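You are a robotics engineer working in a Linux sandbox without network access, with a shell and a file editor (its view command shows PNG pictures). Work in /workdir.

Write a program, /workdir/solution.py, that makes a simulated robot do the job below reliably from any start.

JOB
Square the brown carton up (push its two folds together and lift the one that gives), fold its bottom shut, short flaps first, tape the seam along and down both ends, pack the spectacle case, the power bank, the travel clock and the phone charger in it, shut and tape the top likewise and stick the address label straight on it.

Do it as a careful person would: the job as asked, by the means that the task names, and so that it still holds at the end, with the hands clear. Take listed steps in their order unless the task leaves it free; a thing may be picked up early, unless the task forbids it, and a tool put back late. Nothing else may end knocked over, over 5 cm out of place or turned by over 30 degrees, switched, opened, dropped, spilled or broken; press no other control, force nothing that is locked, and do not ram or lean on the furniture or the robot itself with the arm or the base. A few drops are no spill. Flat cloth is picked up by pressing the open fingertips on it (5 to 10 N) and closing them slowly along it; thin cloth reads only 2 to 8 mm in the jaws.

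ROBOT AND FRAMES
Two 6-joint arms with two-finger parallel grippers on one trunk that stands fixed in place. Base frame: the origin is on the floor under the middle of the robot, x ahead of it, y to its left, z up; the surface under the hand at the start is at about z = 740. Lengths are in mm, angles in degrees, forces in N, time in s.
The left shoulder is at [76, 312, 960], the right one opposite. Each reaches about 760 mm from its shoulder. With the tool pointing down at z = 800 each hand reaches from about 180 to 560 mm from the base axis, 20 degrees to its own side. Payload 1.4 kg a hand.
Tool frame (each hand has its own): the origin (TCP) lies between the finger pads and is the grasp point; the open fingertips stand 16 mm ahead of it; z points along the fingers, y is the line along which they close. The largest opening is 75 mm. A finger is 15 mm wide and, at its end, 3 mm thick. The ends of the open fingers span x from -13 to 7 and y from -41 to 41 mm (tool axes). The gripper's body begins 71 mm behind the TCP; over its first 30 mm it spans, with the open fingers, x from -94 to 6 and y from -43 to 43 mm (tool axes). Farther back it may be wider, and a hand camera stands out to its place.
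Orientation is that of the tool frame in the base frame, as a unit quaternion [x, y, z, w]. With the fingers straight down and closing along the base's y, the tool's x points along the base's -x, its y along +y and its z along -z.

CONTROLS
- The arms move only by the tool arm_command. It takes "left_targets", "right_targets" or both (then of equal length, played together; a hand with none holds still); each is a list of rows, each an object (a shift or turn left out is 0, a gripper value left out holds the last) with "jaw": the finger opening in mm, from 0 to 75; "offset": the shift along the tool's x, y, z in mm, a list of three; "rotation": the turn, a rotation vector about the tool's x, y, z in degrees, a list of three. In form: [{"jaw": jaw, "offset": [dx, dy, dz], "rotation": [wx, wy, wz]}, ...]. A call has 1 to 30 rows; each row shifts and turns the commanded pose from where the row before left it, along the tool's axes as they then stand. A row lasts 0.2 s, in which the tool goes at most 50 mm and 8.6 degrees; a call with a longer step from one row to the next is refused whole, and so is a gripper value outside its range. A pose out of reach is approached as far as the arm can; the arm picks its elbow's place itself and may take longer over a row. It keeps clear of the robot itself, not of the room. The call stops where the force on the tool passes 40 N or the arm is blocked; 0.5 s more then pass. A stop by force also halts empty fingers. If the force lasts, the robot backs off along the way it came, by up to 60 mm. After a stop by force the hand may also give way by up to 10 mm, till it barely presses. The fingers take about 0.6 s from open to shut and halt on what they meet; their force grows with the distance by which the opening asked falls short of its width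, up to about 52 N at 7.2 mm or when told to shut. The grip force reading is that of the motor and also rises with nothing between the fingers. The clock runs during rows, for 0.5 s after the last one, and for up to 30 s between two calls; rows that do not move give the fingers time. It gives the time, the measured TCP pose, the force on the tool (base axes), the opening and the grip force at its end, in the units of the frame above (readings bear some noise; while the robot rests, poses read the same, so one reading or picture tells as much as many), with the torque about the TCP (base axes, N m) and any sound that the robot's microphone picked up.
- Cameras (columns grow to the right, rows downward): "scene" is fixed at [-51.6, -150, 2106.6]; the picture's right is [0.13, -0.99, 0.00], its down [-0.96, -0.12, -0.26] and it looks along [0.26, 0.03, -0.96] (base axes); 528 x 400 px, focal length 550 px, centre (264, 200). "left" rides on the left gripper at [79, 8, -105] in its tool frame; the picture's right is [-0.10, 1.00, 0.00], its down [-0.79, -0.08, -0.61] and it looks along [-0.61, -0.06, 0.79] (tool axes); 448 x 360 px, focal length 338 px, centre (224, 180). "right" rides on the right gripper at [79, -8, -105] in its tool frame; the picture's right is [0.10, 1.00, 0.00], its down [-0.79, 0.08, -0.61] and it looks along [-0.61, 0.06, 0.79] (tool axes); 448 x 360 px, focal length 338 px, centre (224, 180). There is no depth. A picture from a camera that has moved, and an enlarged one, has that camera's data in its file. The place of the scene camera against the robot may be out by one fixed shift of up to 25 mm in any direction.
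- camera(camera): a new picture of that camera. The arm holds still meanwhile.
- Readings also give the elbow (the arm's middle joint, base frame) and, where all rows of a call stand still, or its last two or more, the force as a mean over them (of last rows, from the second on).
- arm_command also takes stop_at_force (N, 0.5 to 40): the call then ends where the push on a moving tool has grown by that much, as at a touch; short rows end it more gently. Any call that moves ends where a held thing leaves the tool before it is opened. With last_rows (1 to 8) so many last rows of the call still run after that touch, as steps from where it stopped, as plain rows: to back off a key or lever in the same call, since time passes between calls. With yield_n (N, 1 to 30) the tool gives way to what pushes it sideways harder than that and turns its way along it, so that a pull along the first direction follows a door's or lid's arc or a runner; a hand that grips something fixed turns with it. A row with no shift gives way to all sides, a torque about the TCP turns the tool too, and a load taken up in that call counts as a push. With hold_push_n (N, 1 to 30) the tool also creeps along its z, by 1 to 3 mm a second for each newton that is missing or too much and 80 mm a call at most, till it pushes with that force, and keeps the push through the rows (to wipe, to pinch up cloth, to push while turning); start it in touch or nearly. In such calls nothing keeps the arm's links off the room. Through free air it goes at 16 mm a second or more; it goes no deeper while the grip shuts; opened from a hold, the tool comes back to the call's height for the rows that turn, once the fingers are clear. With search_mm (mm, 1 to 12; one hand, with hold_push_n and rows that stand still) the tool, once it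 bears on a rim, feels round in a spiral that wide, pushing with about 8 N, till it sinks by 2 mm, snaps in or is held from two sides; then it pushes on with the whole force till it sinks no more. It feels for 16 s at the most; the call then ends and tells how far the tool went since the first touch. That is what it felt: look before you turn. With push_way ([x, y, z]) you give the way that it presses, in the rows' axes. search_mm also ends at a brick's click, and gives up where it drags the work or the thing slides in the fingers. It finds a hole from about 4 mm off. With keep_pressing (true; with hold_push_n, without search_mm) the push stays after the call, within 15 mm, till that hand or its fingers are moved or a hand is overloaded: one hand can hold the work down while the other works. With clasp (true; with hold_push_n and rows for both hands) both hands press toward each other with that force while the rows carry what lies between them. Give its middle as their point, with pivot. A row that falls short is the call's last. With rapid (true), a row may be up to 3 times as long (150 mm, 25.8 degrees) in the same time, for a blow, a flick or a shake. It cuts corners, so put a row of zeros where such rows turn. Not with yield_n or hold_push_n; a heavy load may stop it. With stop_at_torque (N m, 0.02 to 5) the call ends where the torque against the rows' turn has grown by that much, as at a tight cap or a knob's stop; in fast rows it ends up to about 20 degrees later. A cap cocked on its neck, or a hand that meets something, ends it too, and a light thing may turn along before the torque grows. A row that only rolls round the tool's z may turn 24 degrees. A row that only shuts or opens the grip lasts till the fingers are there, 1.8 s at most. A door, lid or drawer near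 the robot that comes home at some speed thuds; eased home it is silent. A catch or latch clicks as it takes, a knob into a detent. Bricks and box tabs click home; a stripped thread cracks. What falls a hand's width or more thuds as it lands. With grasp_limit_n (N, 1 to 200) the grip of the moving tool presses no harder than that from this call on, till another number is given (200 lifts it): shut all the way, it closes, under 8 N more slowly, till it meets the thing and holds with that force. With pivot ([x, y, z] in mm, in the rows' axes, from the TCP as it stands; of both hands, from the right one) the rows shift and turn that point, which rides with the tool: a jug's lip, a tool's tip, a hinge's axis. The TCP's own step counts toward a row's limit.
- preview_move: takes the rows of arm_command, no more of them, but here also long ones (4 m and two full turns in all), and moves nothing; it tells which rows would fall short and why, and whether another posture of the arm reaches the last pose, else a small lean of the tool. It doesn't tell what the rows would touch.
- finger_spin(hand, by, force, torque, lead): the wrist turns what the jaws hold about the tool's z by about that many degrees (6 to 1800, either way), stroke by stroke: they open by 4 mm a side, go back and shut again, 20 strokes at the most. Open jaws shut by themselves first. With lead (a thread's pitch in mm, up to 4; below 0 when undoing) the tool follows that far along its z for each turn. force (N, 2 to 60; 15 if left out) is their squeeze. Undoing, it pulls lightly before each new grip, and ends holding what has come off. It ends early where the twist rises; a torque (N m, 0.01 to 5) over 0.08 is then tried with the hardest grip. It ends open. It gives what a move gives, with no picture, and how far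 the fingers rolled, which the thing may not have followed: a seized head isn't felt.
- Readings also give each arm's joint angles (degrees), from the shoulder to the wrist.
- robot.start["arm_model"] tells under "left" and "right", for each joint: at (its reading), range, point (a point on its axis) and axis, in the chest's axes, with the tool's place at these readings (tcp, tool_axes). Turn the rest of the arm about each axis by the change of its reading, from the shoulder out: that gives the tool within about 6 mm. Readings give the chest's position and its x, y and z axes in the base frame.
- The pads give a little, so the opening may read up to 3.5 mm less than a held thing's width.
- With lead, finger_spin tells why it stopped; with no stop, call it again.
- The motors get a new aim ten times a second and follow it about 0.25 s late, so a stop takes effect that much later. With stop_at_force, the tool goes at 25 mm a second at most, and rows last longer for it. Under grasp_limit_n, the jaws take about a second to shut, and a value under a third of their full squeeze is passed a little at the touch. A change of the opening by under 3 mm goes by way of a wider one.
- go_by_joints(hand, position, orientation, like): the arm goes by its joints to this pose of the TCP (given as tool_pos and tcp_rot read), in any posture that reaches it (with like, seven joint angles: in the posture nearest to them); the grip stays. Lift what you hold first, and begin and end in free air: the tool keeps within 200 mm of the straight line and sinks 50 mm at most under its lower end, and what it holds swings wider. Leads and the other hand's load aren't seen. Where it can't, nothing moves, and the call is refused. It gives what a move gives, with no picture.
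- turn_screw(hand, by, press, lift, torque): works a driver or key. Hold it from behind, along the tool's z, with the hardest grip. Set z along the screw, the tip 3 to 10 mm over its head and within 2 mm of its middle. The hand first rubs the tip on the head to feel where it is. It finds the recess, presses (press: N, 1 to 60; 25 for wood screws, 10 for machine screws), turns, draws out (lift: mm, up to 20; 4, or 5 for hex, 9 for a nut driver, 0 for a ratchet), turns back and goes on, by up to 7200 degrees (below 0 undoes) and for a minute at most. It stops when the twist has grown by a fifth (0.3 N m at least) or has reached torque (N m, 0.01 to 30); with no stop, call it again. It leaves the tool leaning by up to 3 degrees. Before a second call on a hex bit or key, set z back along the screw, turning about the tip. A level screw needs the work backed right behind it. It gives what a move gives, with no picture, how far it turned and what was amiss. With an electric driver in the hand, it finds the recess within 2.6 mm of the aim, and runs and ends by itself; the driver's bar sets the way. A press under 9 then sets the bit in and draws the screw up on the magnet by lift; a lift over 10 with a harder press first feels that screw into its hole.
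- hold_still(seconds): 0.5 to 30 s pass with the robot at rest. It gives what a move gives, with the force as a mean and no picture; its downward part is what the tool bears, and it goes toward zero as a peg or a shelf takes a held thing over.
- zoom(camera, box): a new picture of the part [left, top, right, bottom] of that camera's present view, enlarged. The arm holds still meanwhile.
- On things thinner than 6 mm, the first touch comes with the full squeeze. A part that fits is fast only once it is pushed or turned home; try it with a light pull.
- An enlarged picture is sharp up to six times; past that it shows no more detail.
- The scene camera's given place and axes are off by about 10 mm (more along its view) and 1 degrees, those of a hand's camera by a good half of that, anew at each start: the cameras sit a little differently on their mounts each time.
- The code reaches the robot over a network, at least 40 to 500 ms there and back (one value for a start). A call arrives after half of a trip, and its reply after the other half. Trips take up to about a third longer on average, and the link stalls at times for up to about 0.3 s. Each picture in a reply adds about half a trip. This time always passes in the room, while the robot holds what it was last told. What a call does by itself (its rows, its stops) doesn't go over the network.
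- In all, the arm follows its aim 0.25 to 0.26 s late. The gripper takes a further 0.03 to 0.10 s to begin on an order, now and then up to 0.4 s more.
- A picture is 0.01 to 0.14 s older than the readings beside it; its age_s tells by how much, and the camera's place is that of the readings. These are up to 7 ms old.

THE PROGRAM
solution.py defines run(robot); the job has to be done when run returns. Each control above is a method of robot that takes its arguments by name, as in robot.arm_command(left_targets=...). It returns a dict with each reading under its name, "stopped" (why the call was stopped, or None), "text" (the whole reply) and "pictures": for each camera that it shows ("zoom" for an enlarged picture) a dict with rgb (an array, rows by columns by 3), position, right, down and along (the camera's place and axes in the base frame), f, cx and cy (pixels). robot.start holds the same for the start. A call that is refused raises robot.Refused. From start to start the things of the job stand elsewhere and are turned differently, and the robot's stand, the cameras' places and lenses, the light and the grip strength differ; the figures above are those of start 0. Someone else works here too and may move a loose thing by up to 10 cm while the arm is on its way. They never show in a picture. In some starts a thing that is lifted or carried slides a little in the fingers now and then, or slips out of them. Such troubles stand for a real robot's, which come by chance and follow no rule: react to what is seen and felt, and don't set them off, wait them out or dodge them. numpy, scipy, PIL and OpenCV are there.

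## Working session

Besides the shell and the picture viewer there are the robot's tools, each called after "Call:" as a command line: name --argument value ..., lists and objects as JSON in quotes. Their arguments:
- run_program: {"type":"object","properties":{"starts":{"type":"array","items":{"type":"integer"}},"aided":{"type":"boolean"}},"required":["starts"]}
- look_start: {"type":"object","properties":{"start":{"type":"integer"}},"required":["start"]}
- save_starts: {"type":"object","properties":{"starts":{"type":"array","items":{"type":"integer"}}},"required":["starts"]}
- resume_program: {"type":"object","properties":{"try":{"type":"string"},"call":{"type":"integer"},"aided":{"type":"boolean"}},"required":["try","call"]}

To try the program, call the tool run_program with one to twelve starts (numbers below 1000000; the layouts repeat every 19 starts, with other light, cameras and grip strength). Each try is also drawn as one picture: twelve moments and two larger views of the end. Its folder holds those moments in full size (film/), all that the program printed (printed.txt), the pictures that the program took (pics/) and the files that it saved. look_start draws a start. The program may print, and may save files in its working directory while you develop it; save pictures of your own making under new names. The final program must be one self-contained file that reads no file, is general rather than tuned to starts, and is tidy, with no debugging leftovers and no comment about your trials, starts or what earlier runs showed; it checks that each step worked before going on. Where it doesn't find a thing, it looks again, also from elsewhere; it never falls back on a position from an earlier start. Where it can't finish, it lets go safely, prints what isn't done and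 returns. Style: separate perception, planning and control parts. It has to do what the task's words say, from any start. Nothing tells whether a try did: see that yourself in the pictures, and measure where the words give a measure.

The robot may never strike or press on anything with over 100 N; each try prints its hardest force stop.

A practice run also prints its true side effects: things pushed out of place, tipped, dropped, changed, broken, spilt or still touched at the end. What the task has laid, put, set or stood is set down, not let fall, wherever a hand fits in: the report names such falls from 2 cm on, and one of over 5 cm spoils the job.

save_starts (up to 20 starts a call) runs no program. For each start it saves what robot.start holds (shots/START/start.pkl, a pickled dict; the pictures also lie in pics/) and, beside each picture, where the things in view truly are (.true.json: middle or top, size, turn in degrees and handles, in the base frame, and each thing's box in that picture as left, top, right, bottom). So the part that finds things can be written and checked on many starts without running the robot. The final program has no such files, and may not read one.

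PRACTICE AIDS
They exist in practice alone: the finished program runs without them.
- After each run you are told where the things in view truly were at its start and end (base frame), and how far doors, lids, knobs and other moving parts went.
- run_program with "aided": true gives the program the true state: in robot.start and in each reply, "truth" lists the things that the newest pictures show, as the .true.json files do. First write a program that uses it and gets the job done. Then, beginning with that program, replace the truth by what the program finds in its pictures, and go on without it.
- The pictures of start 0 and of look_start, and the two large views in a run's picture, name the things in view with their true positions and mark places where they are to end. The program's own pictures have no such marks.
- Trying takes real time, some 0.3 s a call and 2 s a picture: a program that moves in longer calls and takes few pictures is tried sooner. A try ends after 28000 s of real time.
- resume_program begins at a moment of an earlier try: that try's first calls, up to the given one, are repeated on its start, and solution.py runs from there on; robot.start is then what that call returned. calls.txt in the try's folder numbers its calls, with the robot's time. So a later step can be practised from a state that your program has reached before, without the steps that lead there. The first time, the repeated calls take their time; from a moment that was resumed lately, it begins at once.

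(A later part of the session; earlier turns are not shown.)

```bash
cd /workdir && cat src/70_job.py
```

```text
# ======================================================================================================
# THE JOB
# ======================================================================================================

class Job(Worker):
    """The steps of the job."""

    def __init__(self, robot):
        super().__init__(robot)
        self.station = None         # where the carton stands while it is worked on
        self.turning_y = None       # where it has room to be turned over
        self.gun_home = None
        self.views = []             # the pictures taken for the calibration
        self.taped = set()          # the ends of the carton that have their strip
        self.labelling = None

    def calibrate(self):
        """Learns the arms' and the cameras' errors from pictures of the leaflet, and where that stands."""
        obstacles = self.planner.obstacles
        obstacles['unseen things'] = [Box(shift(600, 0, TABLE), vec(600, 1500, 100))]
        obstacles['leaflet'] = [Box(shift(830, -250, TABLE), vec(300, 350, 300))]
        obstacles['unseen back'] = [Box(shift(740, 0, 1000), vec(100, 1500, 900))]
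        calibration, views, target = Calibration(self.hands), [], vec(600, -230, TABLE + 130)
        for _ in range(3):
            tours = [self.planner.varied_look_postures(hand, target, 11) for hand in self.hands]
            for postures in zip(*tours):
                self.travel(dict(zip(self.hands, postures)), OPEN)
                views += self.driver.views(self.hands)
            matches = matched_features(views)
            miss = calibration.fit(views, matches)
            self.leaflet = find_leaflet(feature_points(views, matches, 0.8), 3, self.rng)
            dbg('cal', len(matches[0]), '%.2f' % miss, self.leaflet.pose[:3, 3], self.leaflet.half, self.leaflet.pose[:3, 2] * 10, T('carton leaflet'))
            if self.leaflet and len(matches[0]) > 1500 and miss < 0.8:
                obstacles['leaflet'] = [self.leaflet]
                obstacles['unseen back'] = [Box(shift(self.leaflet.pose[0, 3] + 210, 0, 1000), vec(100, 1500, 900))]
                self.views = views
                return
            target = self.leaflet.pose[:3, 3] if self.leaflet else target + (0, 200, 0)
        raise Setback('the cameras could not be calibrated')

    def leaflet_foot(self, y):
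        """The x at which the leaflet meets the table."""
        normal, middle = self.leaflet.pose[:3, 2], self.leaflet.pose[:3, 3]
        return middle[0] - normal[1:] @ (vec(y, TABLE) - middle[1:]) / normal[0]

    def survey(self):
        """Finds the table's edges and all the things."""
        views = self.sweep_table()
        Calibration(self.hands).fit(self.views + views, matched_features(self.views + views))
        self.views = []
        for hand in self.hands:
            hand.table_tint = table_tint([view for view in views if view.arm is hand])
        self.table = TableTop(views, self.leaflet.pose[0, 3] + 20)
        keep('survey', (views, self.leaflet))
        dbg('table', self.table.outline.min(0), self.table.outline.max(0))
        things = sorted((self.gun, self.feeder, *self.items), key=lambda thing: 'white' in thing.colours)
        missing = [thing for thing in things if not self.spot(thing, views)]
        if missing:
            self.seek(missing)
        self.gun_home = self.gun.pose
        middle = self.leaflet.pose[1, 3]
        rough, _ = find_carton(Carton(self.leaflet_foot(middle) - 170, middle), views, roam=120)
        self.note(rough)
        self.lay_out()

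    def lay_out(self):
        """Chooses the carton's station: in reach of both arms, on the table, before the leaflet, beside the feeder."""
        def clear(x, y, beyond=0):
            needed = Box(on_table(x, y), vec(WIDTH / 2 + CARD + beyond, LENGTH / 2 + CARD, TUBE))
            to_body, to_label = (needed.distance(box.corners()).min() for box in self.feeder.boxes())
            return to_body > 5 and to_label > 12

        right_end = self.table.outline[:, 0, 1].min()
        self.planner.obstacles['unseen things'] = [Box(shift(700, right_end - 215, TABLE), vec(700, 200, 200))]
        x = next(x for x in range(415, 600, 5) if self.table.room([(x - WIDTH / 2, -122)]) > 22)
        x = min(x, self.leaflet_foot(-122) - WIDTH / 2 - 16)
        spots = [(max(x - away, min(x, 388)), -122 - away) for away in range(0, 200, 2)]
        self.station = *next(spot for spot in spots if clear(*spot)), 1.5
        self.turning_y = next(y for _, y in spots if clear(self.station[0], y, beyond=40))
        dbg('station', self.station, self.turning_y)

    def needed_slide(self):
        """How far the flat carton has to go from the robot, and can go, before it is opened."""
        reach = np.vstack(self.carton.solids())[:, 0]
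        return max(min(DECK_FRONT + 48 - reach.min(), self.leaflet_foot(self.carton.y) - 14 - reach.max()), 0)

    def make_room(self):
        """Moves aside the items that lie where the hands and the carton will need to be."""
        station = on_table(*self.station)
        zones = [Box(station @ shift(-20, -100), vec(125, 270, 200)), Box(station @ shift(-100), vec(100, 150, 200))]
        for slid in (0, self.needed_slide()):
            fold = on_table(self.carton.x, self.carton.y, self.carton.yaw) @ shift(slid, Squaring.FOLD)
            zones += [Box(fold @ shift(25, -80), vec(90, 230, 200)), Box(fold @ shift(0, -100), vec(135, 140, 200))]
        for item in sorted(self.items, key=lambda item: -item.pose[1, 3]):
            if min(zone.distance(item.solids()[0]).min() for zone in zones) < 0:
                self.move_item(item, product(range(240, 560, 30), range(40, 400, 30)),
                               lambda pose: self.crowding(item, pose, zones) + norm(pose[:2, 3] - (340, 200)) / 200)

    def plan_squaring(self):
        slide = self.needed_slide()

        def paths(**settings):
            way = Squaring(self.carton, slide, **settings)
            return {self.left: [way.left(12, 40), way.left(12, 2), way.left(0, 2, -way.push(0) - 2 * UP),
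                                way.left(angle=60), way.left(angle=95), way.left(150, 130, angle=95)],
                    self.right: [way.right(20, 40), way.right(20, 2), way.right(0, 8, way.push(0)),
                                 way.right(angle=60), way.right(angle=95), way.right(angle=140)]}

        settings = dict(x=(0, 12), left_tilt=(38, 8), left_late_tilt=(53, 4), left_lean=(-5, 15), right_tilt=(35, 5),
                        right_lean=(-8, 12))
        chosen, cost = self.planner.best(paths, settings, ignore=('carton',), touching=('table',))
        dbg('squaring', slide, chosen, cost)
        return Squaring(self.carton, slide, **chosen)

    def square_up(self):
        """Pushes the folds together, lifts the right one and carries it well past square, as the card springs back."""
        left, right, move = self.left, self.right, self.driver.move
        self.see_carton(self.carton)
        way = self.plan_squaring()
        height = wanted = (8, 9.3, 7, 8.5)[self.failures]   # of the right fingertips: they have to meet the upper card

        def tips():
            return place(inv(way.frame), [left.tip, right.tip])

        def at_fold(out, angle, force=(0, 0, 0)):
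            return way.right(out, right_level + np.interp(angle, (0, 90), (height, -2)), force, angle)

        self.travel({left: way.left(12, 45), right: way.right(16, 45)}, 0)
        move({left: way.left(12, 12), right: way.right(16, 12)}, BRISK)
        move({left: way.left(12, -2, (0, 0, -3)), right: way.right(16, -2, (0, 0, -3))}, CREEP, rest=1)
        (_, stop, left_level), (_, _, right_level) = tips()
        dbg('levels', tips().ravel())
        clear, way.left_fold = 16 + stop - way.left_fold, stop
        self.possible = [way.opened_to(corner) for corner in (2, 25, 55, 87)]
        for _ in range(5):
            move({right: [at_fold(clear, way.first_angle), at_fold(-3, way.first_angle, (0, 2, 0))]}, CREEP)
            too_high = height + right.error()[2] - wanted
            dbg('contact', tips().ravel(), height, too_high)
            if abs(too_high) < 1.2:
                break
            height -= 0.8 * too_high
        out = np.clip(stop - tips()[1, 1] - LENGTH - WIDTH * cos(way.first_angle), -4, 12)
        for angle in way.stages():
            push = way.push(angle)
            move({left: way.left(0, left_level, -push - 2 * UP, angle), right: at_fold(out, angle, push)}, rest=angle < 15)
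            radius = norm((tips()[1] - tips()[0])[1:] + (LENGTH + 2, 0))
            dbg(angle, radius, tips().ravel(), tr())
            if radius > WIDTH + 12:
                move({right: at_fold(out, way.first_angle, push)})
                raise Setback('the fold did not give')
            if radius < WIDTH - 18:
                raise Setback('the fingers slid off the fold')

        def over(angle, force):
            return at_fold(out, angle, force * unit(vec(0, cos(angle), -sin(angle) - 2 * (angle > 136))))

        self.note(way.opened_to(87))
        move({right: over(95, 4)})
        move({left: [left.here(), left.here().moved(along(way.frame, 0, 25, 50))]})
        move({left: way.left(135, 130, angle=95)}, BRISK)
        move({right: [over(angle, 4 - (angle > 136)) for angle in (105, 115, 125, 135, 141, 146)]})
        dbg('over', tips().ravel(), tr())
        self.driver.wait(16)
        move({right: [over(angle, 0) for angle in (135, 125, 105, 85)]})
        move({right: right.aim.moved(along(way.frame, 0, -50, 40))})
        self.see_carton(self.carton, loose=(10,), others=self.possible[:3])
        if self.carton.corner < 78:
            raise Setback('the carton sprang back')

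    def stationed(self, carton, **otherwise):
        """The carton as it would be at its station, drawn back from there if it would touch the leaflet."""
        x, y, yaw = self.station
        placed = replace(carton, **{**dict(x=x, y=y, yaw=yaw, corner=90.0), **otherwise})
        return replace(placed, x=x + min(self.leaflet_foot(placed.y) - 10 - np.vstack(placed.solids())[:, 0].max(), 0))

    def at_station(self, slack=1.0):
        wanted = self.stationed(self.carton)
        distance, angle = apart(self.carton.pose, wanted.pose)
        cramped = self.carton.x < min(wanted.x - 6 * slack, DECK_FRONT + 242)
        return distance < 12 * slack and angle < 2 * slack and abs(self.carton.corner - 90) < 4 and not cramped

    def set_straight(self, slack=1.0):
        """Clasps the carton and sets it down again till it stands square at its station."""
        for _ in range(3):
            if not self.at_station(slack):
                self.tumble(0)

    def tumble(self, angle=90, **outcome):
        """Turns the carton over by an angle and sets it down at its station."""
        if angle and self.carton.lying == outcome['lying']:
            return

        def way_for(yaw, **settings):
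            landing = dict(outcome, y=self.turning_y, yaw=self.station[2] + yaw) if angle else {}
            return Tumble(self.carton, self.stationed(self.carton, **landing), angle, **settings)

        def paths(**settings):
            way = way_for(**settings)
            return self.both(lambda side: way.approach(side)[:1] + way.carry(side)[::2] + way.leave(side)[2:])

        def penalty(**settings):
            turning, landing = way_for(**settings).swept()
            return sum(2 * shortfall(box.distance(turning).min(), 8 + angle / 6) + shortfall(box.distance(landing).min(), 8)
                       for box in (self.leaflet, DECK, *self.feeder.boxes()))

        settings = dict(Tumble.SETTINGS, yaw=(0, 14))
        if self.carton.lying and not angle:
            settings['middle'] = (-55, 8)       # one fingertip over the other keeps the end walls upright
        chosen, cost = self.planner.best(paths, settings, penalty, ignore=('carton',))
        dbg('tumble', chosen, cost)
        if cost > 15 and angle and not self.at_station(2):
            self.tumble(0)
            return self.tumble(angle, **outcome)
        way = way_for(**chosen)
        self.travel(self.both(lambda side: way.approach(side)[0]), way.JAW)
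        self.driver.move(self.both(lambda side: way.approach(side)[1:] + way.carry(side)[:2]))
        dbg('span', norm(self.left.tip - self.right.tip), self.left.error(), self.right.error(), tr())
        if abs(norm(self.left.tip - self.right.tip) - way.SPAN) > 20:
            self.driver.move(self.both(lambda side: way.carry(side)[:1] + way.approach(side)[::-1]))
            raise Setback('the hands missed the carton')
        self.possible = [way.after, self.stationed(self.carton, y=way.after.y)]
        self.driver.move(self.both(lambda side: way.carry(side)[2:-2]), 70)
        dbg('turned', norm(self.left.tip - self.right.tip), self.left.error(), self.right.error(), tr())
        self.driver.move(self.both(lambda side: way.carry(side)[-2:]), CREEP)
        dbg('down', norm(self.left.tip - self.right.tip), self.left.error(), self.right.error(), tr())
        self.driver.move(self.both(way.leave))
        self.see_carton(way.after, loose=(5,), others=self.possible[1:] if angle else ())
        if self.carton.lying != way.after.lying:
            raise Setback('the carton did not turn over')

    def shift_gun(self, pose_for, settings, paths_for=lambda pose: []):
        """Lifts the gun a little and lays it down at the best of the poses that some settings give."""
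        def way_for(tilt, roll, last_roll, **others):
            return gun_grip(tilt, roll), gun_grip(tilt, last_roll), pose_for(**others)

        def paths(**chosen):
            grip, last_grip, pose = way_for(**chosen)
            return {self.right: [Aim(at, Gun.JAW).moved(up * UP) for at in (self.gun.pose @ grip, pose @ last_grip)
                                 for up in (0, self.HOVER)] + paths_for(pose)}

        def plan():
            chosen, cost = self.planner.best(
                paths, dict(tilt=(0, 15), roll=(0, 10), last_roll=(0, 6), **settings),
                lambda **chosen: self.gun_crowding(way_for(**chosen)[2]), ignore=(self.gun.name,), touching=('table',), alone=True)
            dbg('gun shift', chosen, cost)
            return way_for(**chosen)

        _, last_grip, pose = self.pick_up(self.right, self.gun, plan)
        self.set_down(self.right, self.gun, last_grip, pose)

    def gun_crowding(self, pose):
        centres, radii = place(pose, Gun.SPHERES[:, :3]), Gun.SPHERES[:, 3]
        flat = on_table(self.carton.x, self.carton.y, self.carton.yaw)
        others = [self.leaflet, DECK, *self.planner.obstacles['unseen things'],
                  Box(on_table(*self.station), vec(130, 250, 200)), Box(flat, vec(110, Squaring.FOLD + 85, 200))]
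        return (shortfall(self.table.room([place(pose, Gun.MASS_CENTRE)]), 40)
                + shortfall(min((box.distance(centres) - radii).min() for box in others), 25))

    def ready_gun(self, tolerance=1):
        """Turns the gun on the table, if need be, so that the wrist can take it the way round that taping needs."""
< truncated lines 261-302 >
...e by stage, and harder where they catch."""
        reached = {hand: -90.0 for hand in hands}
        for angle, force in way.STAGES:
            for extra in way.HARDER.get(angle, (0,)):
                if min(reached.values()) < 0.9 * angle or (angle > 60 and not extra):
                    self.driver.move({hand: way.aim(hand.side, angle + 3 * extra, force + extra * way.SHARE[hand.side],
                                                    square_to=reached[hand] + (12 if extra else 25)) for hand in hands})
                    reached = {hand: way.reached(hand.side, hand.tip) for hand in hands}
                    dbg((angle, force + extra), np.array([*reached.values()]), self.left.error(), self.right.error(), tr())
            if angle in way.HARDER and min(reached.values()) < 0.65 * angle:
                self.driver.move({hand: [way.aim(hand.side, reached[hand]), way.aim(hand.side, 0), way.approach(hand.side)]
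                                  for hand in hands})
                raise Setback('a flap is caught')

    def hold_shut(self):
        """Presses both long flaps down with the left fingers, one on each side of the seam."""
        if self.carton.flaps == SHUT:
            self.see_carton(replace(self.carton, flaps=AJAR), loose=(3, 15, 15))
        self.set_straight()
        chosen, cost = self.planner.best(lambda **settings: {self.left: holding_down(self.carton, **settings)},
                                         dict(tilt=(42, 5)), ignore=('carton',), alone=True)
        dbg('hold', chosen, cost)
        first, *further = holding_down(self.carton, **chosen)
        self.travel({self.left: first}, first.jaw)
        for aim in further:
            self.driver.move({self.left: aim})
            dbg('hold', self.left.error(), tr())
        if abs(self.left.error()[2]) > 12:
            raise Setback('the flaps do not lie flat')
        self.see_carton(replace(self.carton, flaps=SHUT), hands=[self.right])
        self.possible = [replace(self.carton, flaps=AJAR)]

    def roll(self, aims, speed=SLOW, laying=True):
        """Rolls the gun along a part of its way. The tape is heard to rip off the roll as it is laid, and to snap if it parts."""
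        self.driver.move({self.right: aims}, speed, rest=1)
        dbg('roll', place(inv(self.carton.top), place(self.right.pose, self.right.aim.at)), self.right.error(), ''.join(s[0] for s in self.driver.sounds), tr())
        if norm(self.right.error()) > 20:
            raise Setback('the roller left its way')
        if 'snap' in self.driver.sounds or (laying and 'rip' not in self.driver.sounds):
            raise Setback('the tape did not run on')
        if laying:
            self.driver.sounds.clear()

    def tape(self, end):
        """Lays one strip up the right wall, along the seam and down the left wall."""
        if end not in self.taped:
            self.ready_gun(tolerance=8)
            self.hold_shut()
            way = self.plan_taping()
            self.pick_up(self.right, self.gun, lambda: (way.grip,))
            far, near = way.approach()
            self.travel({self.right: far}, speed=1.5 * BRISK)
            self.driver.move({self.right: near})
            self.driver.settle(self.right, tolerance=1.5)
            self.lay_strip(way)
            self.taped.add(end)
            self.travel({self.right: way.aim(-60, 70, -20)}, speed=1.5 * BRISK)
            self.set_down(self.right, self.gun, way.grip, self.gun.pose)
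        self.see_carton(replace(self.carton, flaps=SHUT))
        dbg('taped', '%.2f' % taped_share(self.carton_views, self.carton))
        if taped_share(self.carton_views, self.carton) < 0.75:
            self.taped.remove(end)
            raise Setback('the seam is not covered')

    def lay_strip(self, way):
        left, right, move = self.left, self.right, self.driver.move
        (over, *pinning), (easing, *parting) = way.pinning(), way.parting()
        self.driver.sounds.clear()
        move({right: way.up_the_wall()[:3]}, rest=1)
        del self.driver.sounds[:-1]     # it does no harm if the tape parts at the first touch and takes again
        self.roll(way.up_the_wall()[3:], 1.5 * CREEP)
        self.roll(way.onto_the_top(), 1.5 * CREEP, laying=False)
        self.driver.settle(right, tolerance=3)
        self.roll(way.first_half())
        move({left: [left.here(), left.here().moved((0, 25, 35))]})
        self.stand_aside(left)
        self.roll(way.second_half())
        self.roll(way.off_the_top(), CREEP, laying=False)
        self.travel({left: over}, 0)
        move({left: pinning})
        self.roll(way.down_the_wall()[:2], 1.5 * CREEP)
        move({right: way.down_the_wall()[2:]}, 1.5 * CREEP, rest=1)
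        dbg('end', right.error(), self.driver.sounds)
        move({right: easing})
        move({left: [left.here(), over]})
        self.stand_aside(left)
        move({right: parting})
        dbg('parted', right.error(), self.driver.sounds)
        if 'snap' not in self.driver.sounds:
            raise Setback('the tape did not part')

    def plan_taping(self):
        def paths(**settings):
            way = Taping(self.carton, **settings)
            self.right.load = self.gun.load(way.grip)
            over, _, pressing = way.pinning()
            return {self.left: [aside(1), aside(1), over, pressing, pressing, pressing],
                    self.right: [way.up_the_wall()[1], *way.off_the_top()[::3], *way.down_the_wall()[::2], way.parting()[0]]}

        chosen, cost = self.planner.best(paths, Taping.SETTINGS, ignore=(self.gun.name,), touching=('carton', 'table'))
        dbg('taping', chosen, cost)
        self.right.load = Load()
        return Taping(self.carton, **chosen)

    def in_carton(self, item):
        x, y, _ = place(inv(self.carton.pose), item.pose[:3, 3])
        return abs(x) < WIDTH / 2 and abs(y) < LENGTH / 2

    def hand_over(self, item, grip):
        """The left hand lays an item where the right one can take it by a grip."""
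        def penalty(pose):
            return (self.crowding(item, pose, room=25) + self.best_side(self.right, item, pose, grip)[1]
                    + (norm(pose[:2, 3] - (320, 70)) / 60) ** 2)

        self.move_item(item, self.BETWEEN_HANDS, penalty)

    def plan_packing(self, item):
        chosen, cost = self.planner.best(lambda yaw: {self.right: Packing(self.carton, item, yaw).way_in()},
                                         dict(yaw=(0, 2.5)), ignore=('carton', *Packing.SLOTS), alone=True)
        dbg('packing', item.name, chosen, cost)
        return Packing(self.carton, item, **chosen), cost

    def pack(self, item):
        """Sets an item down in its place in the carton."""
        if self.in_carton(item):
            return
        right, move = self.right, self.driver.move
        way, cost = self.plan_packing(item)
        if cost > 8:
            self.set_straight()
            way, _ = self.plan_packing(item)

        def plan():
            if self.best_side(right, item, item.pose, way.grip)[1] > 3:
                self.hand_over(item, way.grip)
            self.stand_aside(self.left)
            return self.best_side(right, item, item.pose, way.grip)

        self.pick_up(right, item, plan)
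        entry, *further = way.way_in()
        self.travel({right: entry}, speed=1.5 * BRISK, rest=3)
        self.driver.settle(right, tolerance=2)
        move({right: further}, 1.5 * SLOW)
        self.driver.settle(right, tolerance=2)
        move({right: way.aim(-5)}, 1.5 * CREEP)
        dbg('placed', right.error(), tr(item.name, 'brown carton'))
        if right.error()[2] > 16 + 8 * self.failures:
            move({right: way.way_in()[::-1]})
            raise Setback(f'the {item.name} does not go down into its place')
        right.load, item.pose = Load(), way.pose
        if self.driver.grip(right, item.width + 7) < item.width + 5.5:
            self.driver.grip(right, right.width - 1.5)      # or the fingers would wedge in the carton
        move({right: further[-1]})
        if item is self.items[0]:
            move({right: way.making_room()})
        move({right: [further[0], entry]}, BRISK)
        dbg('out', tr(item.name, 'brown carton'))
        self.note(item)
        self.see_carton(self.carton)
        self.check_packed(item)

    def check_packed(self, item):
        corners, = item.solids()
        dbg('seen', '%.2f' % seen_share(self.carton_views, corners, item.colours))
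        if seen_share(self.carton_views, corners, item.colours) < 0.2:
            from_above = self.look({self.right: (corners[::5], item.pose[:3, 3] + 400 * UP)})
            if seen_share(from_above, corners, item.colours) < 0.2:
                self.lost.append(item)
                raise Setback(f'the {item.name} is not seen in its place')

    def plan_labelling(self):
        plans = []
        for flip in (-1, 1):
            def paths(**settings):
                way = Labelling(self.feeder, flip, **settings)
                return {self.left: way.laying(self.carton) + way.leaving(self.carton)}

            def fetching(**settings):
                way = Labelling(self.feeder, flip, **settings)
                return self.planner.strain({self.left: way.to_feeder() + way.from_feeder()}, (self.feeder.name,), alone=True)

            chosen, cost = self.planner.best(paths, Labelling.SETTINGS, fetching, ignore=('carton',), alone=True)
            dbg('label', flip, chosen, cost)
            plans.append((Labelling(self.feeder, flip, **chosen), cost))
        return min(plans, key=lambda plan: plan[1])[0]

    def take_label(self):
        """Peels the label off the feeder with the left hand."""
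        left, right, move = self.left, self.right, self.driver.move
        self.stand_aside(right)
        self.inspect(left, self.feeder)
        way = self.labelling = self.plan_labelling()
        first, *further = way.to_feeder()
        self.travel({left: first}, first.jaw, rest=3)
        move({left: further})
        self.driver.settle(left)
        self.driver.grip(left, 0)
        move({left: way.from_feeder()})
        dbg('taken', tr('address label'))
        left.load, held = way.load(), way.in_fingers(left.pose)
        views = self.look({right: (held, held.mean(axis=0) + (30, -200, 220))})
        dbg('held', '%.2f' % seen_share(views, held, self.feeder.colours))
        keep('label', (views, held))
        if seen_share(views, held, self.feeder.colours) < 0.15 and self.spot(self.feeder, views, near=50):
            left.load = Load()
            raise Setback('the label did not come off the feeder')

    def lay_label(self):
        """The left hand lays the label on the top, and the right one pins its far end while the left lets go."""
        left, right, move, way = self.left, self.right, self.driver.move, self.labelling
        if not left.load:
            return
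        self.stand_aside(right)
        first, *further = way.laying(self.carton)
        self.travel({left: first}, speed=BRISK, rest=3)
        self.driver.settle(left)
        move({left: further}, CREEP)
        left.load = Load()
        dbg('laid', left.error(), tr('address label', 'brown carton'))
        over, near, pressing = self.plan_pressing(way.target(self.carton), 38)
        self.travel({right: over}, 0)
        move({right: [near, pressing]})
        self.driver.grip(left, 10)
        move({left: way.leaving(self.carton)}, CREEP)
        dbg('left', left.error(), tr('address label', 'brown carton'))
        self.stand_aside(left)
        move({right: [near, over]})
        self.press_along(way.target(self.carton), (0, -38))

    def plan_pressing(self, label_pose, x):
        chosen, cost = self.planner.best(lambda **settings: {self.right: pressing_on(label_pose, x, **settings)},
                                         dict(tilt=(25, 10), lean=(-10, 15)), touching=('carton',))
        dbg('press', chosen, cost)
        return pressing_on(label_pose, x, **chosen)

    def press_along(self, label_pose, places):
        for x in places:
            over, near, pressing = self.plan_pressing(label_pose, x)
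            self.travel({self.right: over}, 0)
            self.driver.move({self.right: [near, pressing]}, rest=2)
            self.driver.move({self.right: [near, over]})
        dbg('pressed', tr('address label', 'brown carton'))

    def check_label(self):
        self.see_carton(self.carton)
        label = Feeder.label_at(self.carton.top[2, 3] - TABLE)
        label.pose = self.labelling.target(self.carton) @ shift(z=-label.high[2])
        pose, quality = find_thing(label, self.carton_views, where=lambda spot: norm(spot - label.pose[:2, 3]) < 60)
        dbg('label', '%.2f' % quality, pose is not None and (place(inv(self.carton.top), pose[:3, 3]), heading(inv(label.pose) @ pose)))
        if quality < 0.45:
            raise Setback('the label is not seen on the carton')
        if abs(wrap(heading(inv(label.pose) @ pose), 180)) > 10:
            raise Setback('the label is askew')

    def steps(self):
        def shutting(end):
            return [(f'folding the short {end} flaps', lambda: self.fold(ShortFolding)),
                    (f'folding the long {end} flaps', lambda: self.fold(LongFolding)),
                    (f'taping the {end}', lambda: self.tape(end))]

        return [('calibrating', self.calibrate), ('finding the things', self.survey), ('making room', self.make_room),
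                ('laying the tape gun ready', self.ready_gun), ('squaring the carton up', self.square_up),
                ('standing it up', lambda: self.tumble(lying=False)), *shutting('bottom'),
                ('laying the carton down', lambda: self.tumble(lying=True, other_end_shut=True, flaps=UPRIGHT)),
                ('standing it on its bottom', lambda: self.tumble(lying=False)),
                *[(f'packing the {item.name}', lambda item=item: self.pack(item)) for item in self.items],
                *shutting('top'), ('taking the label', self.take_label), ('sticking the label on', self.lay_label),
                ('laying the tape gun back', self.return_gun), ('checking the label', self.check_label),
                ('taking the hands clear', lambda: self.stand_aside(*self.hands))]

    def give_up(self):
        """Lets go safely and leaves the place as tidy as it can."""
        for act in (self.recover, *[self.return_gun] * (self.gun_home is not None), lambda: self.stand_aside(*self.hands)):
            with suppress(Setback, self.driver.robot.Refused):
                act()


def run(robot):
    job = Job(robot)
    steps = job.steps()
    for number, (_, step) in enumerate(steps):
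        try:
            job.attempt(step)
        except Setback as setback:
            job.give_up()
            print(f'Stopped, as {setback}. Not done: ' + ', '.join(name for name, _ in steps[number:]) + '.')
            return
    print('The carton is packed, taped and labelled.')
```

```bash
cd /workdir && sed -n 258,304p src/70_job.py; cat src/50_planning.py
```

```text
    def ready_gun(self, tolerance=1):
        """Turns the gun on the table, if need be, so that the wrist can take it the way round that taping needs."""
        def taking(pose):
            return [Aim(pose @ Taping.GRIP, Gun.JAW).moved(up * UP) for up in (0, self.HOVER)]

        def pose_for(x, y, turned):
            return shift(x, y) @ self.gun.pose @ shift(*Gun.ROLL) @ rz(turned) @ shift(*-vec(*Gun.ROLL))

        strain = self.planner.strain({self.right: taking(self.gun.pose)}, (self.gun.name,), ('table',), alone=True)
        if strain + self.gun_crowding(self.gun.pose) > tolerance:
            self.shift_gun(pose_for, dict(x=(0, 60), y=(0, 60), turned=(20, 30)), lambda pose: taking(pose @ rz(-3)))

    def return_gun(self):
        """Lays the gun back as it was found."""
        for _ in range(3):
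            self.inspect(self.right, self.gun)
            distance, angle = apart(self.gun.pose @ shift(*Gun.MASS_CENTRE), self.gun_home @ shift(*Gun.MASS_CENTRE))
            if distance < 20 and angle < 10:
                return
            self.shift_gun(lambda: self.gun_home, {})
        raise Setback('the tape gun does not stay in its place')

    def fold(self, folding):
        """Folds two opposite flaps in, far and long enough for their creases to take a set."""
        self.set_straight(1 if self.carton.other_end_shut else 2)
        chosen, cost = self.planner.best(lambda **settings: self.both(folding(self.carton, **settings).outline),
                                         folding.SETTINGS, lambda **settings: folding(self.carton, **settings).penalty(),
                                         ignore=('carton',))
        dbg('fold', chosen, cost)
        way = folding(self.carton, **chosen)
        self.travel(self.both(way.approach), 0)
        self.possible = [way.folded_to(way.RESTING), *way.half_done()]
        for sides in way.turns():
            self.push_flaps(way, [hand for hand in self.hands if hand.side in sides])
        self.driver.wait(8)
        went_down = [hand.side for hand in self.hands if norm(hand.error()) < 30]
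        self.driver.move(self.both(way.leave))
        dbg('left', went_down, tr())
        self.see_carton(way.folded_to(way.RESTING, went_down), loose=(3, 15, 15), others=way.half_done() * (len(went_down) < 2))
        if not all(map(folding(self.carton).is_set, way.FLAPS)):
            raise Setback('a flap did not go down')

    def push_flaps(self, way, hands):
        """Pushes the flaps of some hands in, stage by stage, and harder where they catch."""
        reached = {hand: -90.0 for hand in hands}
        for angle, force in way.STAGES:
# ======================================================================================================
# PLANNING
# ======================================================================================================

def sphere_gaps(centres, radii, other_centres, other_radii):
    """The smallest gap between two sets of spheres, for each posture."""
    squares = ((centres ** 2).sum(axis=-1)[..., :, None] + (other_centres ** 2).sum(axis=-1)[..., None, :]
               - 2 * centres @ np.swapaxes(other_centres, -1, -2))
    return (np.sqrt(np.maximum(squares, 0)) - radii[:, None] - other_radii).min(axis=(-1, -2))


class Planner:
    """Knows what stands in the room, rates postures and finds ways between them."""

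    FINGERTIPS = 4      # the first spheres of a hand

    def __init__(self, arms, rng):
        self.arms, self.rng = arms, rng
        self.obstacles = {'robot': ROBOT_BODY, 'table': [Box(shift(600, 0, TABLE - 100), vec(600, 1500, 100))],
                          'unseen sides': [Box(shift(0, y, 1000), vec(1500, 200, 900)) for y in (760, -1050)]}

    def other(self, arm):
        return self.arms[arm is self.arms[0]]

    def room_gap(self, arm, joints, jaw=None, ignore=(), touching=()):
        """Gap to the obstacles and to the arm itself. The fingertips and the load may meet those `touching`."""
        centres, radii = arm.spheres(joints, jaw)
        upper = len(radii) - len(UPPER_ARM_SPHERES)
        hand = upper - len(FOREARM_SPHERES) - len(WRIST_SPHERES)
        gap = sphere_gaps(centres[..., :hand, :], radii[:hand], centres[..., upper:, :], radii[upper:]) - 10
        moving = np.arange(upper + 4)
        passive = np.r_[self.FINGERTIPS:hand - len(arm.load.spheres), hand:upper + 4]
        for name, boxes in self.obstacles.items():
            if name not in ignore:
                which = passive if name in touching else moving
                for box in boxes:
                    gap = np.minimum(gap, (box.distance(centres[..., which, :]) - radii[which]).min(axis=-1))
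        return gap

    def arm_gap(self, arm, joints, jaw=None, other_joints=None, other_jaw=None):
        other = self.other(arm)
        theirs = other.spheres(other.joints if other_joints is None else other_joints, other_jaw)
        return sphere_gaps(*arm.spheres(joints, jaw), *theirs) - 4

    def gap(self, arm, joints, jaw=None, ignore=()):
        return np.minimum(self.room_gap(arm, joints, jaw, ignore), self.arm_gap(arm, joints, jaw))

    def guard_gap(self, commands, jaws):
        """The gap that the robot's own guard sees round the commanded arms, to its body and to one another."""
        spheres = [arm.spheres(own, jaws.get(arm), as_read=True) for arm, own in commands.items()]
        gaps = [(box.distance(centres[..., :-3, :]) - radii[:-3]).min() - 6 * (box is DECK)
                for centres, radii in spheres[:len(jaws)] for box in ROBOT_BODY]
        return min(gaps + [sphere_gaps(*one, *other).min() for one, other in combinations(spheres, 2)])

    def strain(self, paths, ignore=(), touching=(), alone=False):
        """A cost for following aims, given for one arm or for both: 0 with room to spare all round."""
        cost, joints, commands, jaws = 0.0, {}, {}, {}
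        for arm, aims in paths.items():
            joints[arm] = arm.solve(np.array([aim.pose for aim in aims]))
            jaws[arm] = max(arm.width if aim.jaw is None else aim.jaw for aim in aims)
            effort = arm.effort_for(joints[arm], [aim.force for aim in aims], aims[0].at)
            commands[arm] = arm.commands_for(joints[arm], effort)
            margin = min(arm.margin(joints[arm]).min(), arm.margin(commands[arm] + arm.offsets).min() + 2)
            gap = self.room_gap(arm, joints[arm], jaws[arm], ignore, touching).min()
            cost += max(8 - margin, 0) ** 2 / 8 + 10 * max(3 - margin, 0) + shortfall(gap, 12)
        if not alone:
            arm = next(iter(paths))
            other = self.other(arm)
            commands.setdefault(other, other.command)
            cost += shortfall(self.arm_gap(arm, joints[arm], jaws[arm], joints.get(other), jaws.get(other)).min(), 16)
        gap = self.guard_gap(commands, jaws)
        return cost + shortfall(gap, 16) + 3 * max(8 - gap, 0)

    def best(self, paths_for, settings, penalty=None, **allowances):
        """Chooses the settings of a movement, each given as name: (usual value, spread), for the least strain."""
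        usual, spread = np.array(list(settings.values()), float).T

        def chosen(away):
            return dict(zip(settings, usual + away * spread))

        def cost(away):
            return ((away ** 2 + away ** 4).sum() + (penalty(**chosen(away)) if penalty else 0)
                    + self.strain(paths_for(**chosen(away)), **allowances))

        def search():
            away, least = descend(cost, 0 * usual, 1, 20 * len(usual) + 20, self.rng, enough=0.3)
            return away if least < 0.5 else minimize(cost, away, method='BFGS', options=dict(maxiter=14, eps=0.01)).x

        away = search()
        if cost(away) > 8:
            away = min(away, search(), search(), key=cost)
        return chosen(away), cost(away)

    def look_postures(self, arm, targets, eye, spread, border=None):
        """Free postures whose hand camera is near an eye point and looks at some points, with a cost for each.

        With a border (a value of y) the arm keeps to its side of that instead of minding the other arm.
        """
        eyes = eye + spread * self.rng.normal(size=(1500, 3))
        towards = targets.mean(axis=0) - eyes
        cameras = facing(eyes, towards, self.rng.normal(size=eyes.shape)) @ rx(self.rng.uniform(-17, -6, len(eyes)))
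        joints = arm.solve(cameras @ inv(arm.camera))
        good = np.flatnonzero((arm.margin(joints) > 5) & reads_well(joints) & (norm(towards, axis=1) > 200))[:150]
        centres, radii = arm.spheres(joints[good], OPEN)
        aside = (self.arm_gap(arm, joints[good], OPEN) if border is None
                 else (arm.side * (centres[..., 1] - border) - radii).min(axis=-1))
        good = good[(aside > 20) & (self.room_gap(arm, joints[good], OPEN) > 28)]
        local = (targets - eyes[good, None]) @ cameras[good, :3, :3]
        out, down = np.abs(local[..., 0] / local[..., 2]), local[..., 1] / local[..., 2]
        past_fingers = (down < np.maximum(out - 0.5, -0.2)) | (out < 0.2) & (down < 0.33)
        unseen = 1 - (past_fingers & (out < 0.62) & (down > -0.5)).mean(axis=1)
        return joints[good], norm(eyes[good] - eye, axis=1) + 0.4 * norm(joints[good] - arm.joints, axis=1) + 200 * unseen

    def look_posture(self, arm, targets, eye, border=None):
        joints, costs = np.zeros((0, 6)), np.zeros(0)
        for spread in (35, 70, 120, 200, 200, 300):
            more = self.look_postures(arm, np.atleast_2d(targets), eye, spread, border)
            joints, costs = np.vstack([joints, more[0]]), np.r_[costs, more[1]]
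            if len(joints) >= (10 if spread < 200 else 1):
                return joints[costs.argmin()]
        raise Setback(f'the {arm.name} camera has no place to look from')

    def varied_look_postures(self, arm, target, count):
        """Postures that look at a target and differ as much as can be, in a short round trip."""
        pool = np.vstack([self.look_postures(arm, target + 40 * self.rng.normal(size=(1, 3)),
                                             vec(300, 200 * arm.side, 1050), 130, -40)[0] for _ in range(8)])
        chosen = [arm.joints]
        for _ in range(count):
            chosen.append(pool[cdist(pool, chosen).min(axis=1).argmax()])
        tour = [chosen.pop(0)]
        while chosen:
            tour.append(chosen.pop(cdist(tour[-1:], chosen).argmin()))
        return tour[1:]

    def way_out(self, arm):
        """A straight shift of the tool, upward if it can be, that takes the arm away from what it is close to."""
        ways = unit(np.vstack([UP, -arm.pose[:3, 2], UP + self.rng.normal(size=(80, 3))]))
        joints = arm.solve(np.array([[shift(*reach * way) @ arm.pose for reach in (8, 20, 40, 65)] for way in ways]))
        merits = (np.minimum(self.gap(arm, joints), 25).sum(axis=1) + 40 * ways[:, 2]
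                  + 20 * np.minimum(arm.margin(joints).min(axis=1) - 3, 0))
        return 65 * ways[merits.argmax()]

    def free_together(self, goals, jaw):
        """Whether both arms can go straight to their goals at the same time."""
        shares = np.linspace(0, 1, 40)[:, None]
        (arm, own), (other, theirs) = [(arm, arm.joints + shares * (goal - arm.joints)) for arm, goal in goals.items()]
        gaps = (self.room_gap(arm, own, jaw), self.room_gap(other, theirs, jaw), self.arm_gap(arm, own, jaw, theirs, jaw))
        return all(gap.min() > min(20, gap[0] - 1, gap[-1] - 1) for gap in gaps)

    def route(self, arm, goal, jaw=None, ignore=()):
        """Postures to pass on the way to a goal, by a road map whose links are tested as they are needed."""
        ends = np.array([arm.joints, goal])
        end_gaps = self.gap(arm, ends, jaw, ignore)
        if end_gaps[1] < -12 or arm.margin(goal) < -1:
            raise Setback(f'the {arm.name} arm cannot take the pose that is needed')

        def free(joints, wanted):
            needed = np.minimum(wanted, (end_gaps - 2 + wanted / 60 * cdist(joints, ends)).min(axis=1))
            return self.gap(arm, joints, jaw, ignore) > needed

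        for count, spread, wanted in ((0, 0, 22), (60, 20, 22), *[(120, 35, 15)] * 2, *[(200, 25, 8), (250, 50, 4)] * 2):
            shares = np.clip(self.rng.uniform(-0.3, 1.3, (count, 1)), 0, 1)
            scatter = spread * self.rng.random((count, 1)) * self.rng.normal(size=(count, 6))
            nodes = ends[0] + shares * (ends[1] - ends[0]) + scatter
            nodes = np.vstack([ends, nodes[(arm.margin(nodes) > 3) & free(nodes, wanted)] if count else nodes])
            lengths = cdist(nodes, nodes) ** 1.1 + 15
            tested = set()
            for _ in range(1 + 2 * count):
                _, before = dijkstra(lengths, indices=1, return_predecessors=True)
                if before[0] < 0:
                    break
                way = [0]
                while way[-1] != 1:
                    way.append(before[way[-1]])
                for a, b in zip(way, way[1:]):
                    steps = int(norm(nodes[a] - nodes[b]) / 3) + 2
                    if (a, b) not in tested and not free(np.linspace(nodes[a], nodes[b], steps), wanted).all():
                        lengths[a, b] = lengths[b, a] = 0
                        break
                    tested.add((a, b))
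                else:
                    return list(nodes[way[1:]])
        raise Setback(f'the {arm.name} arm finds no free way')
```

```bash
cd /workdir && cat src/60_control.py; sed -n 1,75p src/45_finding.py
```

```text
# ======================================================================================================
# CONTROL
# ======================================================================================================

ROW_TIME, ROW_SHIFT, ROW_TURN, ROWS_PER_CALL = 0.2, 48.0, 8.3, 30
FAST, BRISK, SLOW, CREEP = 220.0, 100.0, 40.0, 20.0     # mm a second
MAX_LEAD = 88.0     # the robot takes an arm for blocked if its command lies much farther from the tool


class Hand(Arm):
    """An arm under control. Its joints are soft, so a force is exerted by commanding beyond the true pose."""

    def __init__(self, name, side):
        super().__init__(name, side)
        self.aim = None
        self.goal = np.zeros(6)         # the joint angles of the aim
        self.lag = np.zeros(6)          # the part of the command that overcomes friction
        self.trim = np.zeros(6)         # the part that takes out a remaining error
        self.jaw = OPEN
        self.in_step = False            # whether the robot's commanded pose is known exactly

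    def start_afresh(self):
        self.effort = np.zeros(6)
        self.aim, self.goal, self.jaw = Aim(self.pose), self.joints, None
        self.lag, self.trim, self.in_step = np.zeros(6), np.zeros(6), False

    def command_for(self, aim):
        """Takes up the next aim and returns the joint angles to ask for."""
        goal = self.solve(aim.pose)
        self.lag = np.clip(self.lag + 2 * (goal - self.goal), -FRICTION, FRICTION)
        self.trim = self.trim * np.exp(-np.abs(goal - self.goal).max() / 15)
        self.aim, self.goal = aim, goal
        self.effort = self.effort_for(goal, aim.force, aim.at)
        self.effort *= MAX_LEAD / max(apart(aim.pose, self.tool(goal + self.effort / STIFFNESS))[0], MAX_LEAD)
        self.effort[0] += 0.3 * self.lag[0]     # the first joint bears no weight, so its drag takes up its play
        command = self.commands_for(goal, self.effort)
        short = np.clip(goal - self.solve(self.pose_in(self.posture(command - self.effort / STIFFNESS))), -8, 8)
        short *= np.clip(self.margin(goal) / 8, 0, 1)
        return np.clip(command + short + self.lag + self.trim, JOINT_RANGE[0] + 1, JOINT_RANGE[1] - 1)

    def correct(self, joints=slice(None)):
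        """Changes the trim so that the next command takes out what the joints fall short of their goal."""
        error = np.zeros(6)
        error[joints] = (self.goal - self.joints)[joints]
        wrong = np.abs(error) > 0.12
        lag = np.where(wrong, np.sign(error) * FRICTION, self.lag)
        self.trim = np.clip(self.trim + wrong * error - 0.25 * (lag - self.lag), -3, 3)
        self.lag = lag

    def error(self):
        """From where the working point is meant to be to where it is."""
        return place(self.pose, self.aim.at) - place(self.aim.pose, self.aim.at)

    def felt(self):
        """The force that the working point exerts, from how far the joints lag their command."""
        bearing = self.effort_for(self.joints, (0, 0, 0), self.aim.at) / STIFFNESS
        lagging = (self.command - self.read - self.lag - bearing) / FRICTION
        model = self.levers(self.joints, self.aim.at) / (STIFFNESS * FRICTION)[:, None]
        return np.linalg.lstsq(model, lagging, rcond=None)[0]

    def here(self):
        """An aim at the pose that the tool has got to, with no force."""
        return Aim(self.pose, at=self.aim.at)


class Driver:
    """Turns aims into the robot's rows and keeps the hands up to date with its replies."""

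    def __init__(self, robot):
        self.robot = robot
        self.hands = self.left, self.right = Hand('left', 1), Hand('right', -1)
        self.sounds = []
        self._take(robot.start)
        for hand in self.hands:
            hand.start_afresh()
            hand.command, hand.mount = hand.read, hand.mount_in(robot.start['pictures'][hand.name])

    def _take(self, reply):
        for hand in self.hands:
            hand.read = np.delete(np.array(reply[f'{hand.name}_joint angles'], float), 2)
            hand.width = reply[f'{hand.name}_width']
        for line in reply['text'].splitlines():
            if line.startswith('heard:'):
                self.sounds += line[len('heard:'):].replace(',', ' ').split()

    def views(self, hands, swung=True):
        """After a swing, the cameras stand where the readings say only a second into the next call."""
        if swung:
            self.play({hand: [hand.aim] for hand in hands}, rest=3)
        return [View(self.robot.camera(camera=hand.name)['pictures'][hand.name], hand, self.hands[hand is self.left])
                for hand in hands]

    def wait(self, seconds):
        self._take(self.robot.hold_still(seconds=seconds))

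    def get_in_step(self, hand):
        """Makes the robot's commanded pose known again, with the hand in free air."""
        pose = link_frames(hand.side, hand.command)[-1]
        try:
            reply = self.robot.go_by_joints(hand=hand.name, position=pose[:3, 3].tolist(),
                                            orientation=Rotation.from_matrix(pose[:3, :3]).as_quat().tolist(),
                                            like=np.insert(hand.command, 2, 0).tolist())
        except self.robot.Refused:
            return
        self._take(reply)
        hand.in_step = not reply['stopped']

    def _rows(self, tracks):
        """For each row of the call, each hand's command and the row that leads to it."""
        commands = {hand: hand.command for hand in tracks}
        for aims in zip(*tracks.values()):
            ends = {hand: hand.command_for(aim) for hand, aim in zip(tracks, aims)}
            for count in range(1, 100):
                ways = {hand: np.linspace(commands[hand], ends[hand], count + 1) for hand in tracks}
                poses = {hand: link_frames(hand.side, ways[hand])[-1] for hand in tracks}
                steps = {hand: inv(poses[hand][:-1]) @ poses[hand][1:] for hand in tracks}
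                if all(norm(step[:3, 3]) < ROW_SHIFT and norm(spin_of(step)) < ROW_TURN
                       for own in steps.values() for step in own):
                    break
            for number in range(count):
                rows = {}
                for hand, aim in zip(tracks, aims):
                    step = steps[hand][number]
                    row = {'offset': step[:3, 3].tolist(), 'rotation': spin_of(step).tolist()}
                    if aim.jaw is not None and aim.jaw != hand.jaw:
                        row['jaw'] = hand.jaw = float(aim.jaw)
                    rows[hand] = ways[hand][number + 1], row
                yield rows
            commands = ends

    def play(self, tracks, rest=0):
        """Runs lists of aims, one aim a row, for one hand or both. A row that falls short ends the robot's call."""
        rows = list(self._rows({hand: aims + aims[-1:] * rest for hand, aims in tracks.items()}))
        missed = 0.0
        while rows:
            batch = rows[:ROWS_PER_CALL]
            reply = self.robot.arm_command(**{f'{hand.name}_targets': [row[hand][1] for row in batch]
                                              for hand in tracks})
            self._take(reply)
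            short = re.search(r'\(row (\d+):.*?short by ([\d.]+) mm and ([\d.]+) deg', reply['text'])
            done = int(short[1]) if short else len(batch)
            missed += float(short[2]) + float(short[3]) + 1 if short else 0
            dbg(*leads(tracks, batch, reply))
            for hand in tracks:
                hand.command = hand.read if reply['stopped'] else batch[done - 1][hand][0]
                hand.in_step &= not short
            if reply['stopped'] or missed > 20:
                for hand in self.hands:
                    hand.start_afresh()
                raise Setback(reply['stopped'] or 'an arm fell short of its way')
            rows = rows[done:]

    def move(self, paths, speed=SLOW, rest=0):
        """Goes straight from aim to aim. Each hand is given one aim or a list; both go in step."""
        paths = {hand: aims if isinstance(aims, list) else [aims] for hand, aims in paths.items()}
        tracks = {hand: [hand.aim] for hand in paths}
        for aims in zip(*paths.values()):
            legs = [(tracks[hand][-1], aim) for hand, aim in zip(paths, aims)]
            length = max(max(norm(place(a.pose, b.at) - place(b.pose, b.at)), 2.5 * apart(a.pose, b.pose)[1],
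                             3 * norm(vec(*a.force) - b.force)) for a, b in legs)
            count = int(length / (speed * ROW_TIME)) + 1
            for hand, (a, b) in zip(paths, legs):
                tracks[hand] += [a.towards(b, (number + 1) / count) for number in range(count)]
        self.play({hand: track[1:] for hand, track in tracks.items()}, rest)

    def swing(self, routes, jaw=None, speed=FAST, rest=0):
        """Goes by the joints through lists of postures."""
        tracks = {hand: [] for hand in routes}
        starts = {hand: hand.goal for hand in routes}
        for goals in zip(*routes.values()):
            length = 0.0
            for hand, goal in zip(routes, goals):
                poses = hand.tool(np.linspace(starts[hand], goal, 9))
                length = max(length, 8 * np.max([apart(a, b) for a, b in zip(poses, poses[1:])] * vec(1, 5.8)))
            count = int(length / (speed * ROW_TIME)) + 1
            for hand, goal in zip(routes, goals):
                tracks[hand] += [Aim(pose, jaw) for pose in hand.tool(np.linspace(starts[hand], goal, count + 1)[1:])]
                starts[hand] = goal
        self.play(tracks, rest)

    def settle(self, *hands, tolerance=1.2):
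        """In free air, corrects the hands till their working points are where they are meant to be."""
        for _ in range(3):
            astray = [hand for hand in hands if norm(hand.error()) > tolerance]
            if not astray:
                return
            for hand in astray:
                hand.correct()
            self.play({hand: [hand.aim] for hand in astray})

    def grip(self, hand, opening):
        """Opens or shuts the fingers and returns the opening that they reach."""
        hand.jaw, hand.aim = float(opening), replace(hand.aim, jaw=None)
        self._take(self.robot.arm_command(**{f'{hand.name}_targets': [{'jaw': hand.jaw}]}))
        return hand.width


# Colours as (log red/green, log blue/green) less those of the table top, which takes out each camera's cast.
COLOURS = {'table': (0, 0), 'card': (0.105, -0.125), 'grey': (-0.05, 0.07), 'white': (-0.11, 0.2),
           'orange': (0.25, -0.55), 'red': (0.95, 0.02), 'wine': (0.62, 0.3),
           'blue': (-0.55, 0.62), 'green': (-0.55, -0.18), 'dark wood': (0.38, 0.05)}
TINGED = {'blue': ('white',), 'red': ('wine',), 'wine': ('red',)}    # what glare or deep shade turns a colour into


def tints(rgb):
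    """Log red/green, log blue/green and log brightness."""
    logs = np.log(np.asarray(rgb, np.float32) + 4)
    return np.stack([logs[..., 0] - logs[..., 1], logs[..., 2] - logs[..., 1], logs[..., 1]], axis=-1)


def sampled(image, pixels):
    return cv2.remap(image, *np.moveaxis(pixels.astype(np.float32), -1, 0), cv2.INTER_LINEAR)


def table_grid(step=10):
    return np.stack(np.meshgrid(np.arange(100, 800, step), np.arange(-950, 550, step), TABLE, indexing='ij'),
                    axis=-1)[:, :, 0]


def table_tint(views):
    """The colour of the table top in one camera's views: that of the brighter part of what lies at its height."""
    grid = table_grid()[20:45, 30:115]
    seen = np.vstack([tints(sampled(view.rgb, view.pixels(grid)))[view.shows(grid)] for view in views])
    warm = seen[seen[:, 0] - seen[:, 1] > np.percentile(seen[:, 0] - seen[:, 1], 20)]
    return np.median(warm[warm[:, 2] > np.percentile(warm[:, 2], 75)], axis=0)


def patches_with(mask, seeds):
    """Those patches of a mask that hold some of the seed pixels."""
    count, labels = cv2.connectedComponents(mask.astype(np.uint8))
    return mask & (np.bincount(labels[seeds], minlength=count) > 12)[labels]


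def filled(mask):
    """The mask with each of its patches made convex."""
    solid = np.zeros(mask.shape, np.uint8)
    for contour in cv2.findContours(mask.astype(np.uint8), cv2.RETR_EXTERNAL, cv2.CHAIN_APPROX_SIMPLE)[0]:
        cv2.fillConvexPoly(solid, cv2.convexHull(contour), 1)
    return solid > 0


class Silhouette:
    """The part of a view that has certain colours, with points along its edge, their normals and which are sharp."""

    COARSE = 4

    def __init__(self, view, colours, behind=()):
        self.view = view
        self.hidden = view.hidden | grown(view.covered(behind), 4)
        mask = view.coloured(colours) & ~self.hidden
        if colours[0] in TINGED:
            mask = patches_with(mask | view.coloured(TINGED[colours[0]]) & ~self.hidden, mask)
        mask = ~grown(~grown(~grown(~mask, 1), 3), 2)
        self.mask = mask if 'card' in colours else filled(mask)
        votes = (2.0 * self.mask - 1) * ~self.hidden
        self.votes = cv2.resize(votes, None, fx=1 / self.COARSE, fy=1 / self.COARSE, interpolation=cv2.INTER_AREA)
        self.points, self.normals, self.sharp = self._edge(grown(mask, 2) & ~grown(self.hidden, 4))

    def _edge(self, usable):
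        usable[:4] = usable[-4:] = usable[:, :4] = usable[:, -4:] = False
        rows, columns = np.nonzero(self.mask & grown(~self.mask, 1) & usable)
        rows, columns = rows[(rows + columns // 2) % 2 == 0], columns[(rows + columns // 2) % 2 == 0]
        slopes = np.gradient(cv2.GaussianBlur(self.mask.astype(np.float32), (0, 0), 2.5))
        normals = -unit(np.column_stack([slopes[1][rows, columns], slopes[0][rows, columns]]))
        points, sharp = np.column_stack([columns, rows]).astype(float), np.zeros(len(rows), bool)
        if len(points):
            steps = np.arange(-3.5, 4, 0.5)
            across = sampled(self.view.rgb.astype(np.float32), points[:, None] + steps[:, None] * normals[:, None])
            change = norm(across[:, 2:] - across[:, :-2], axis=2) ** 4 + 1e-6
            points += normals * (change @ steps[1:-1] / change.sum(axis=1))[:, None]
            sharp = np.abs(np.log((across[:, :4].mean(axis=1) + 4) / (across[:, -4:].mean(axis=1) + 4))).max(axis=1) > 0.09
        return points, normals, sharp
```

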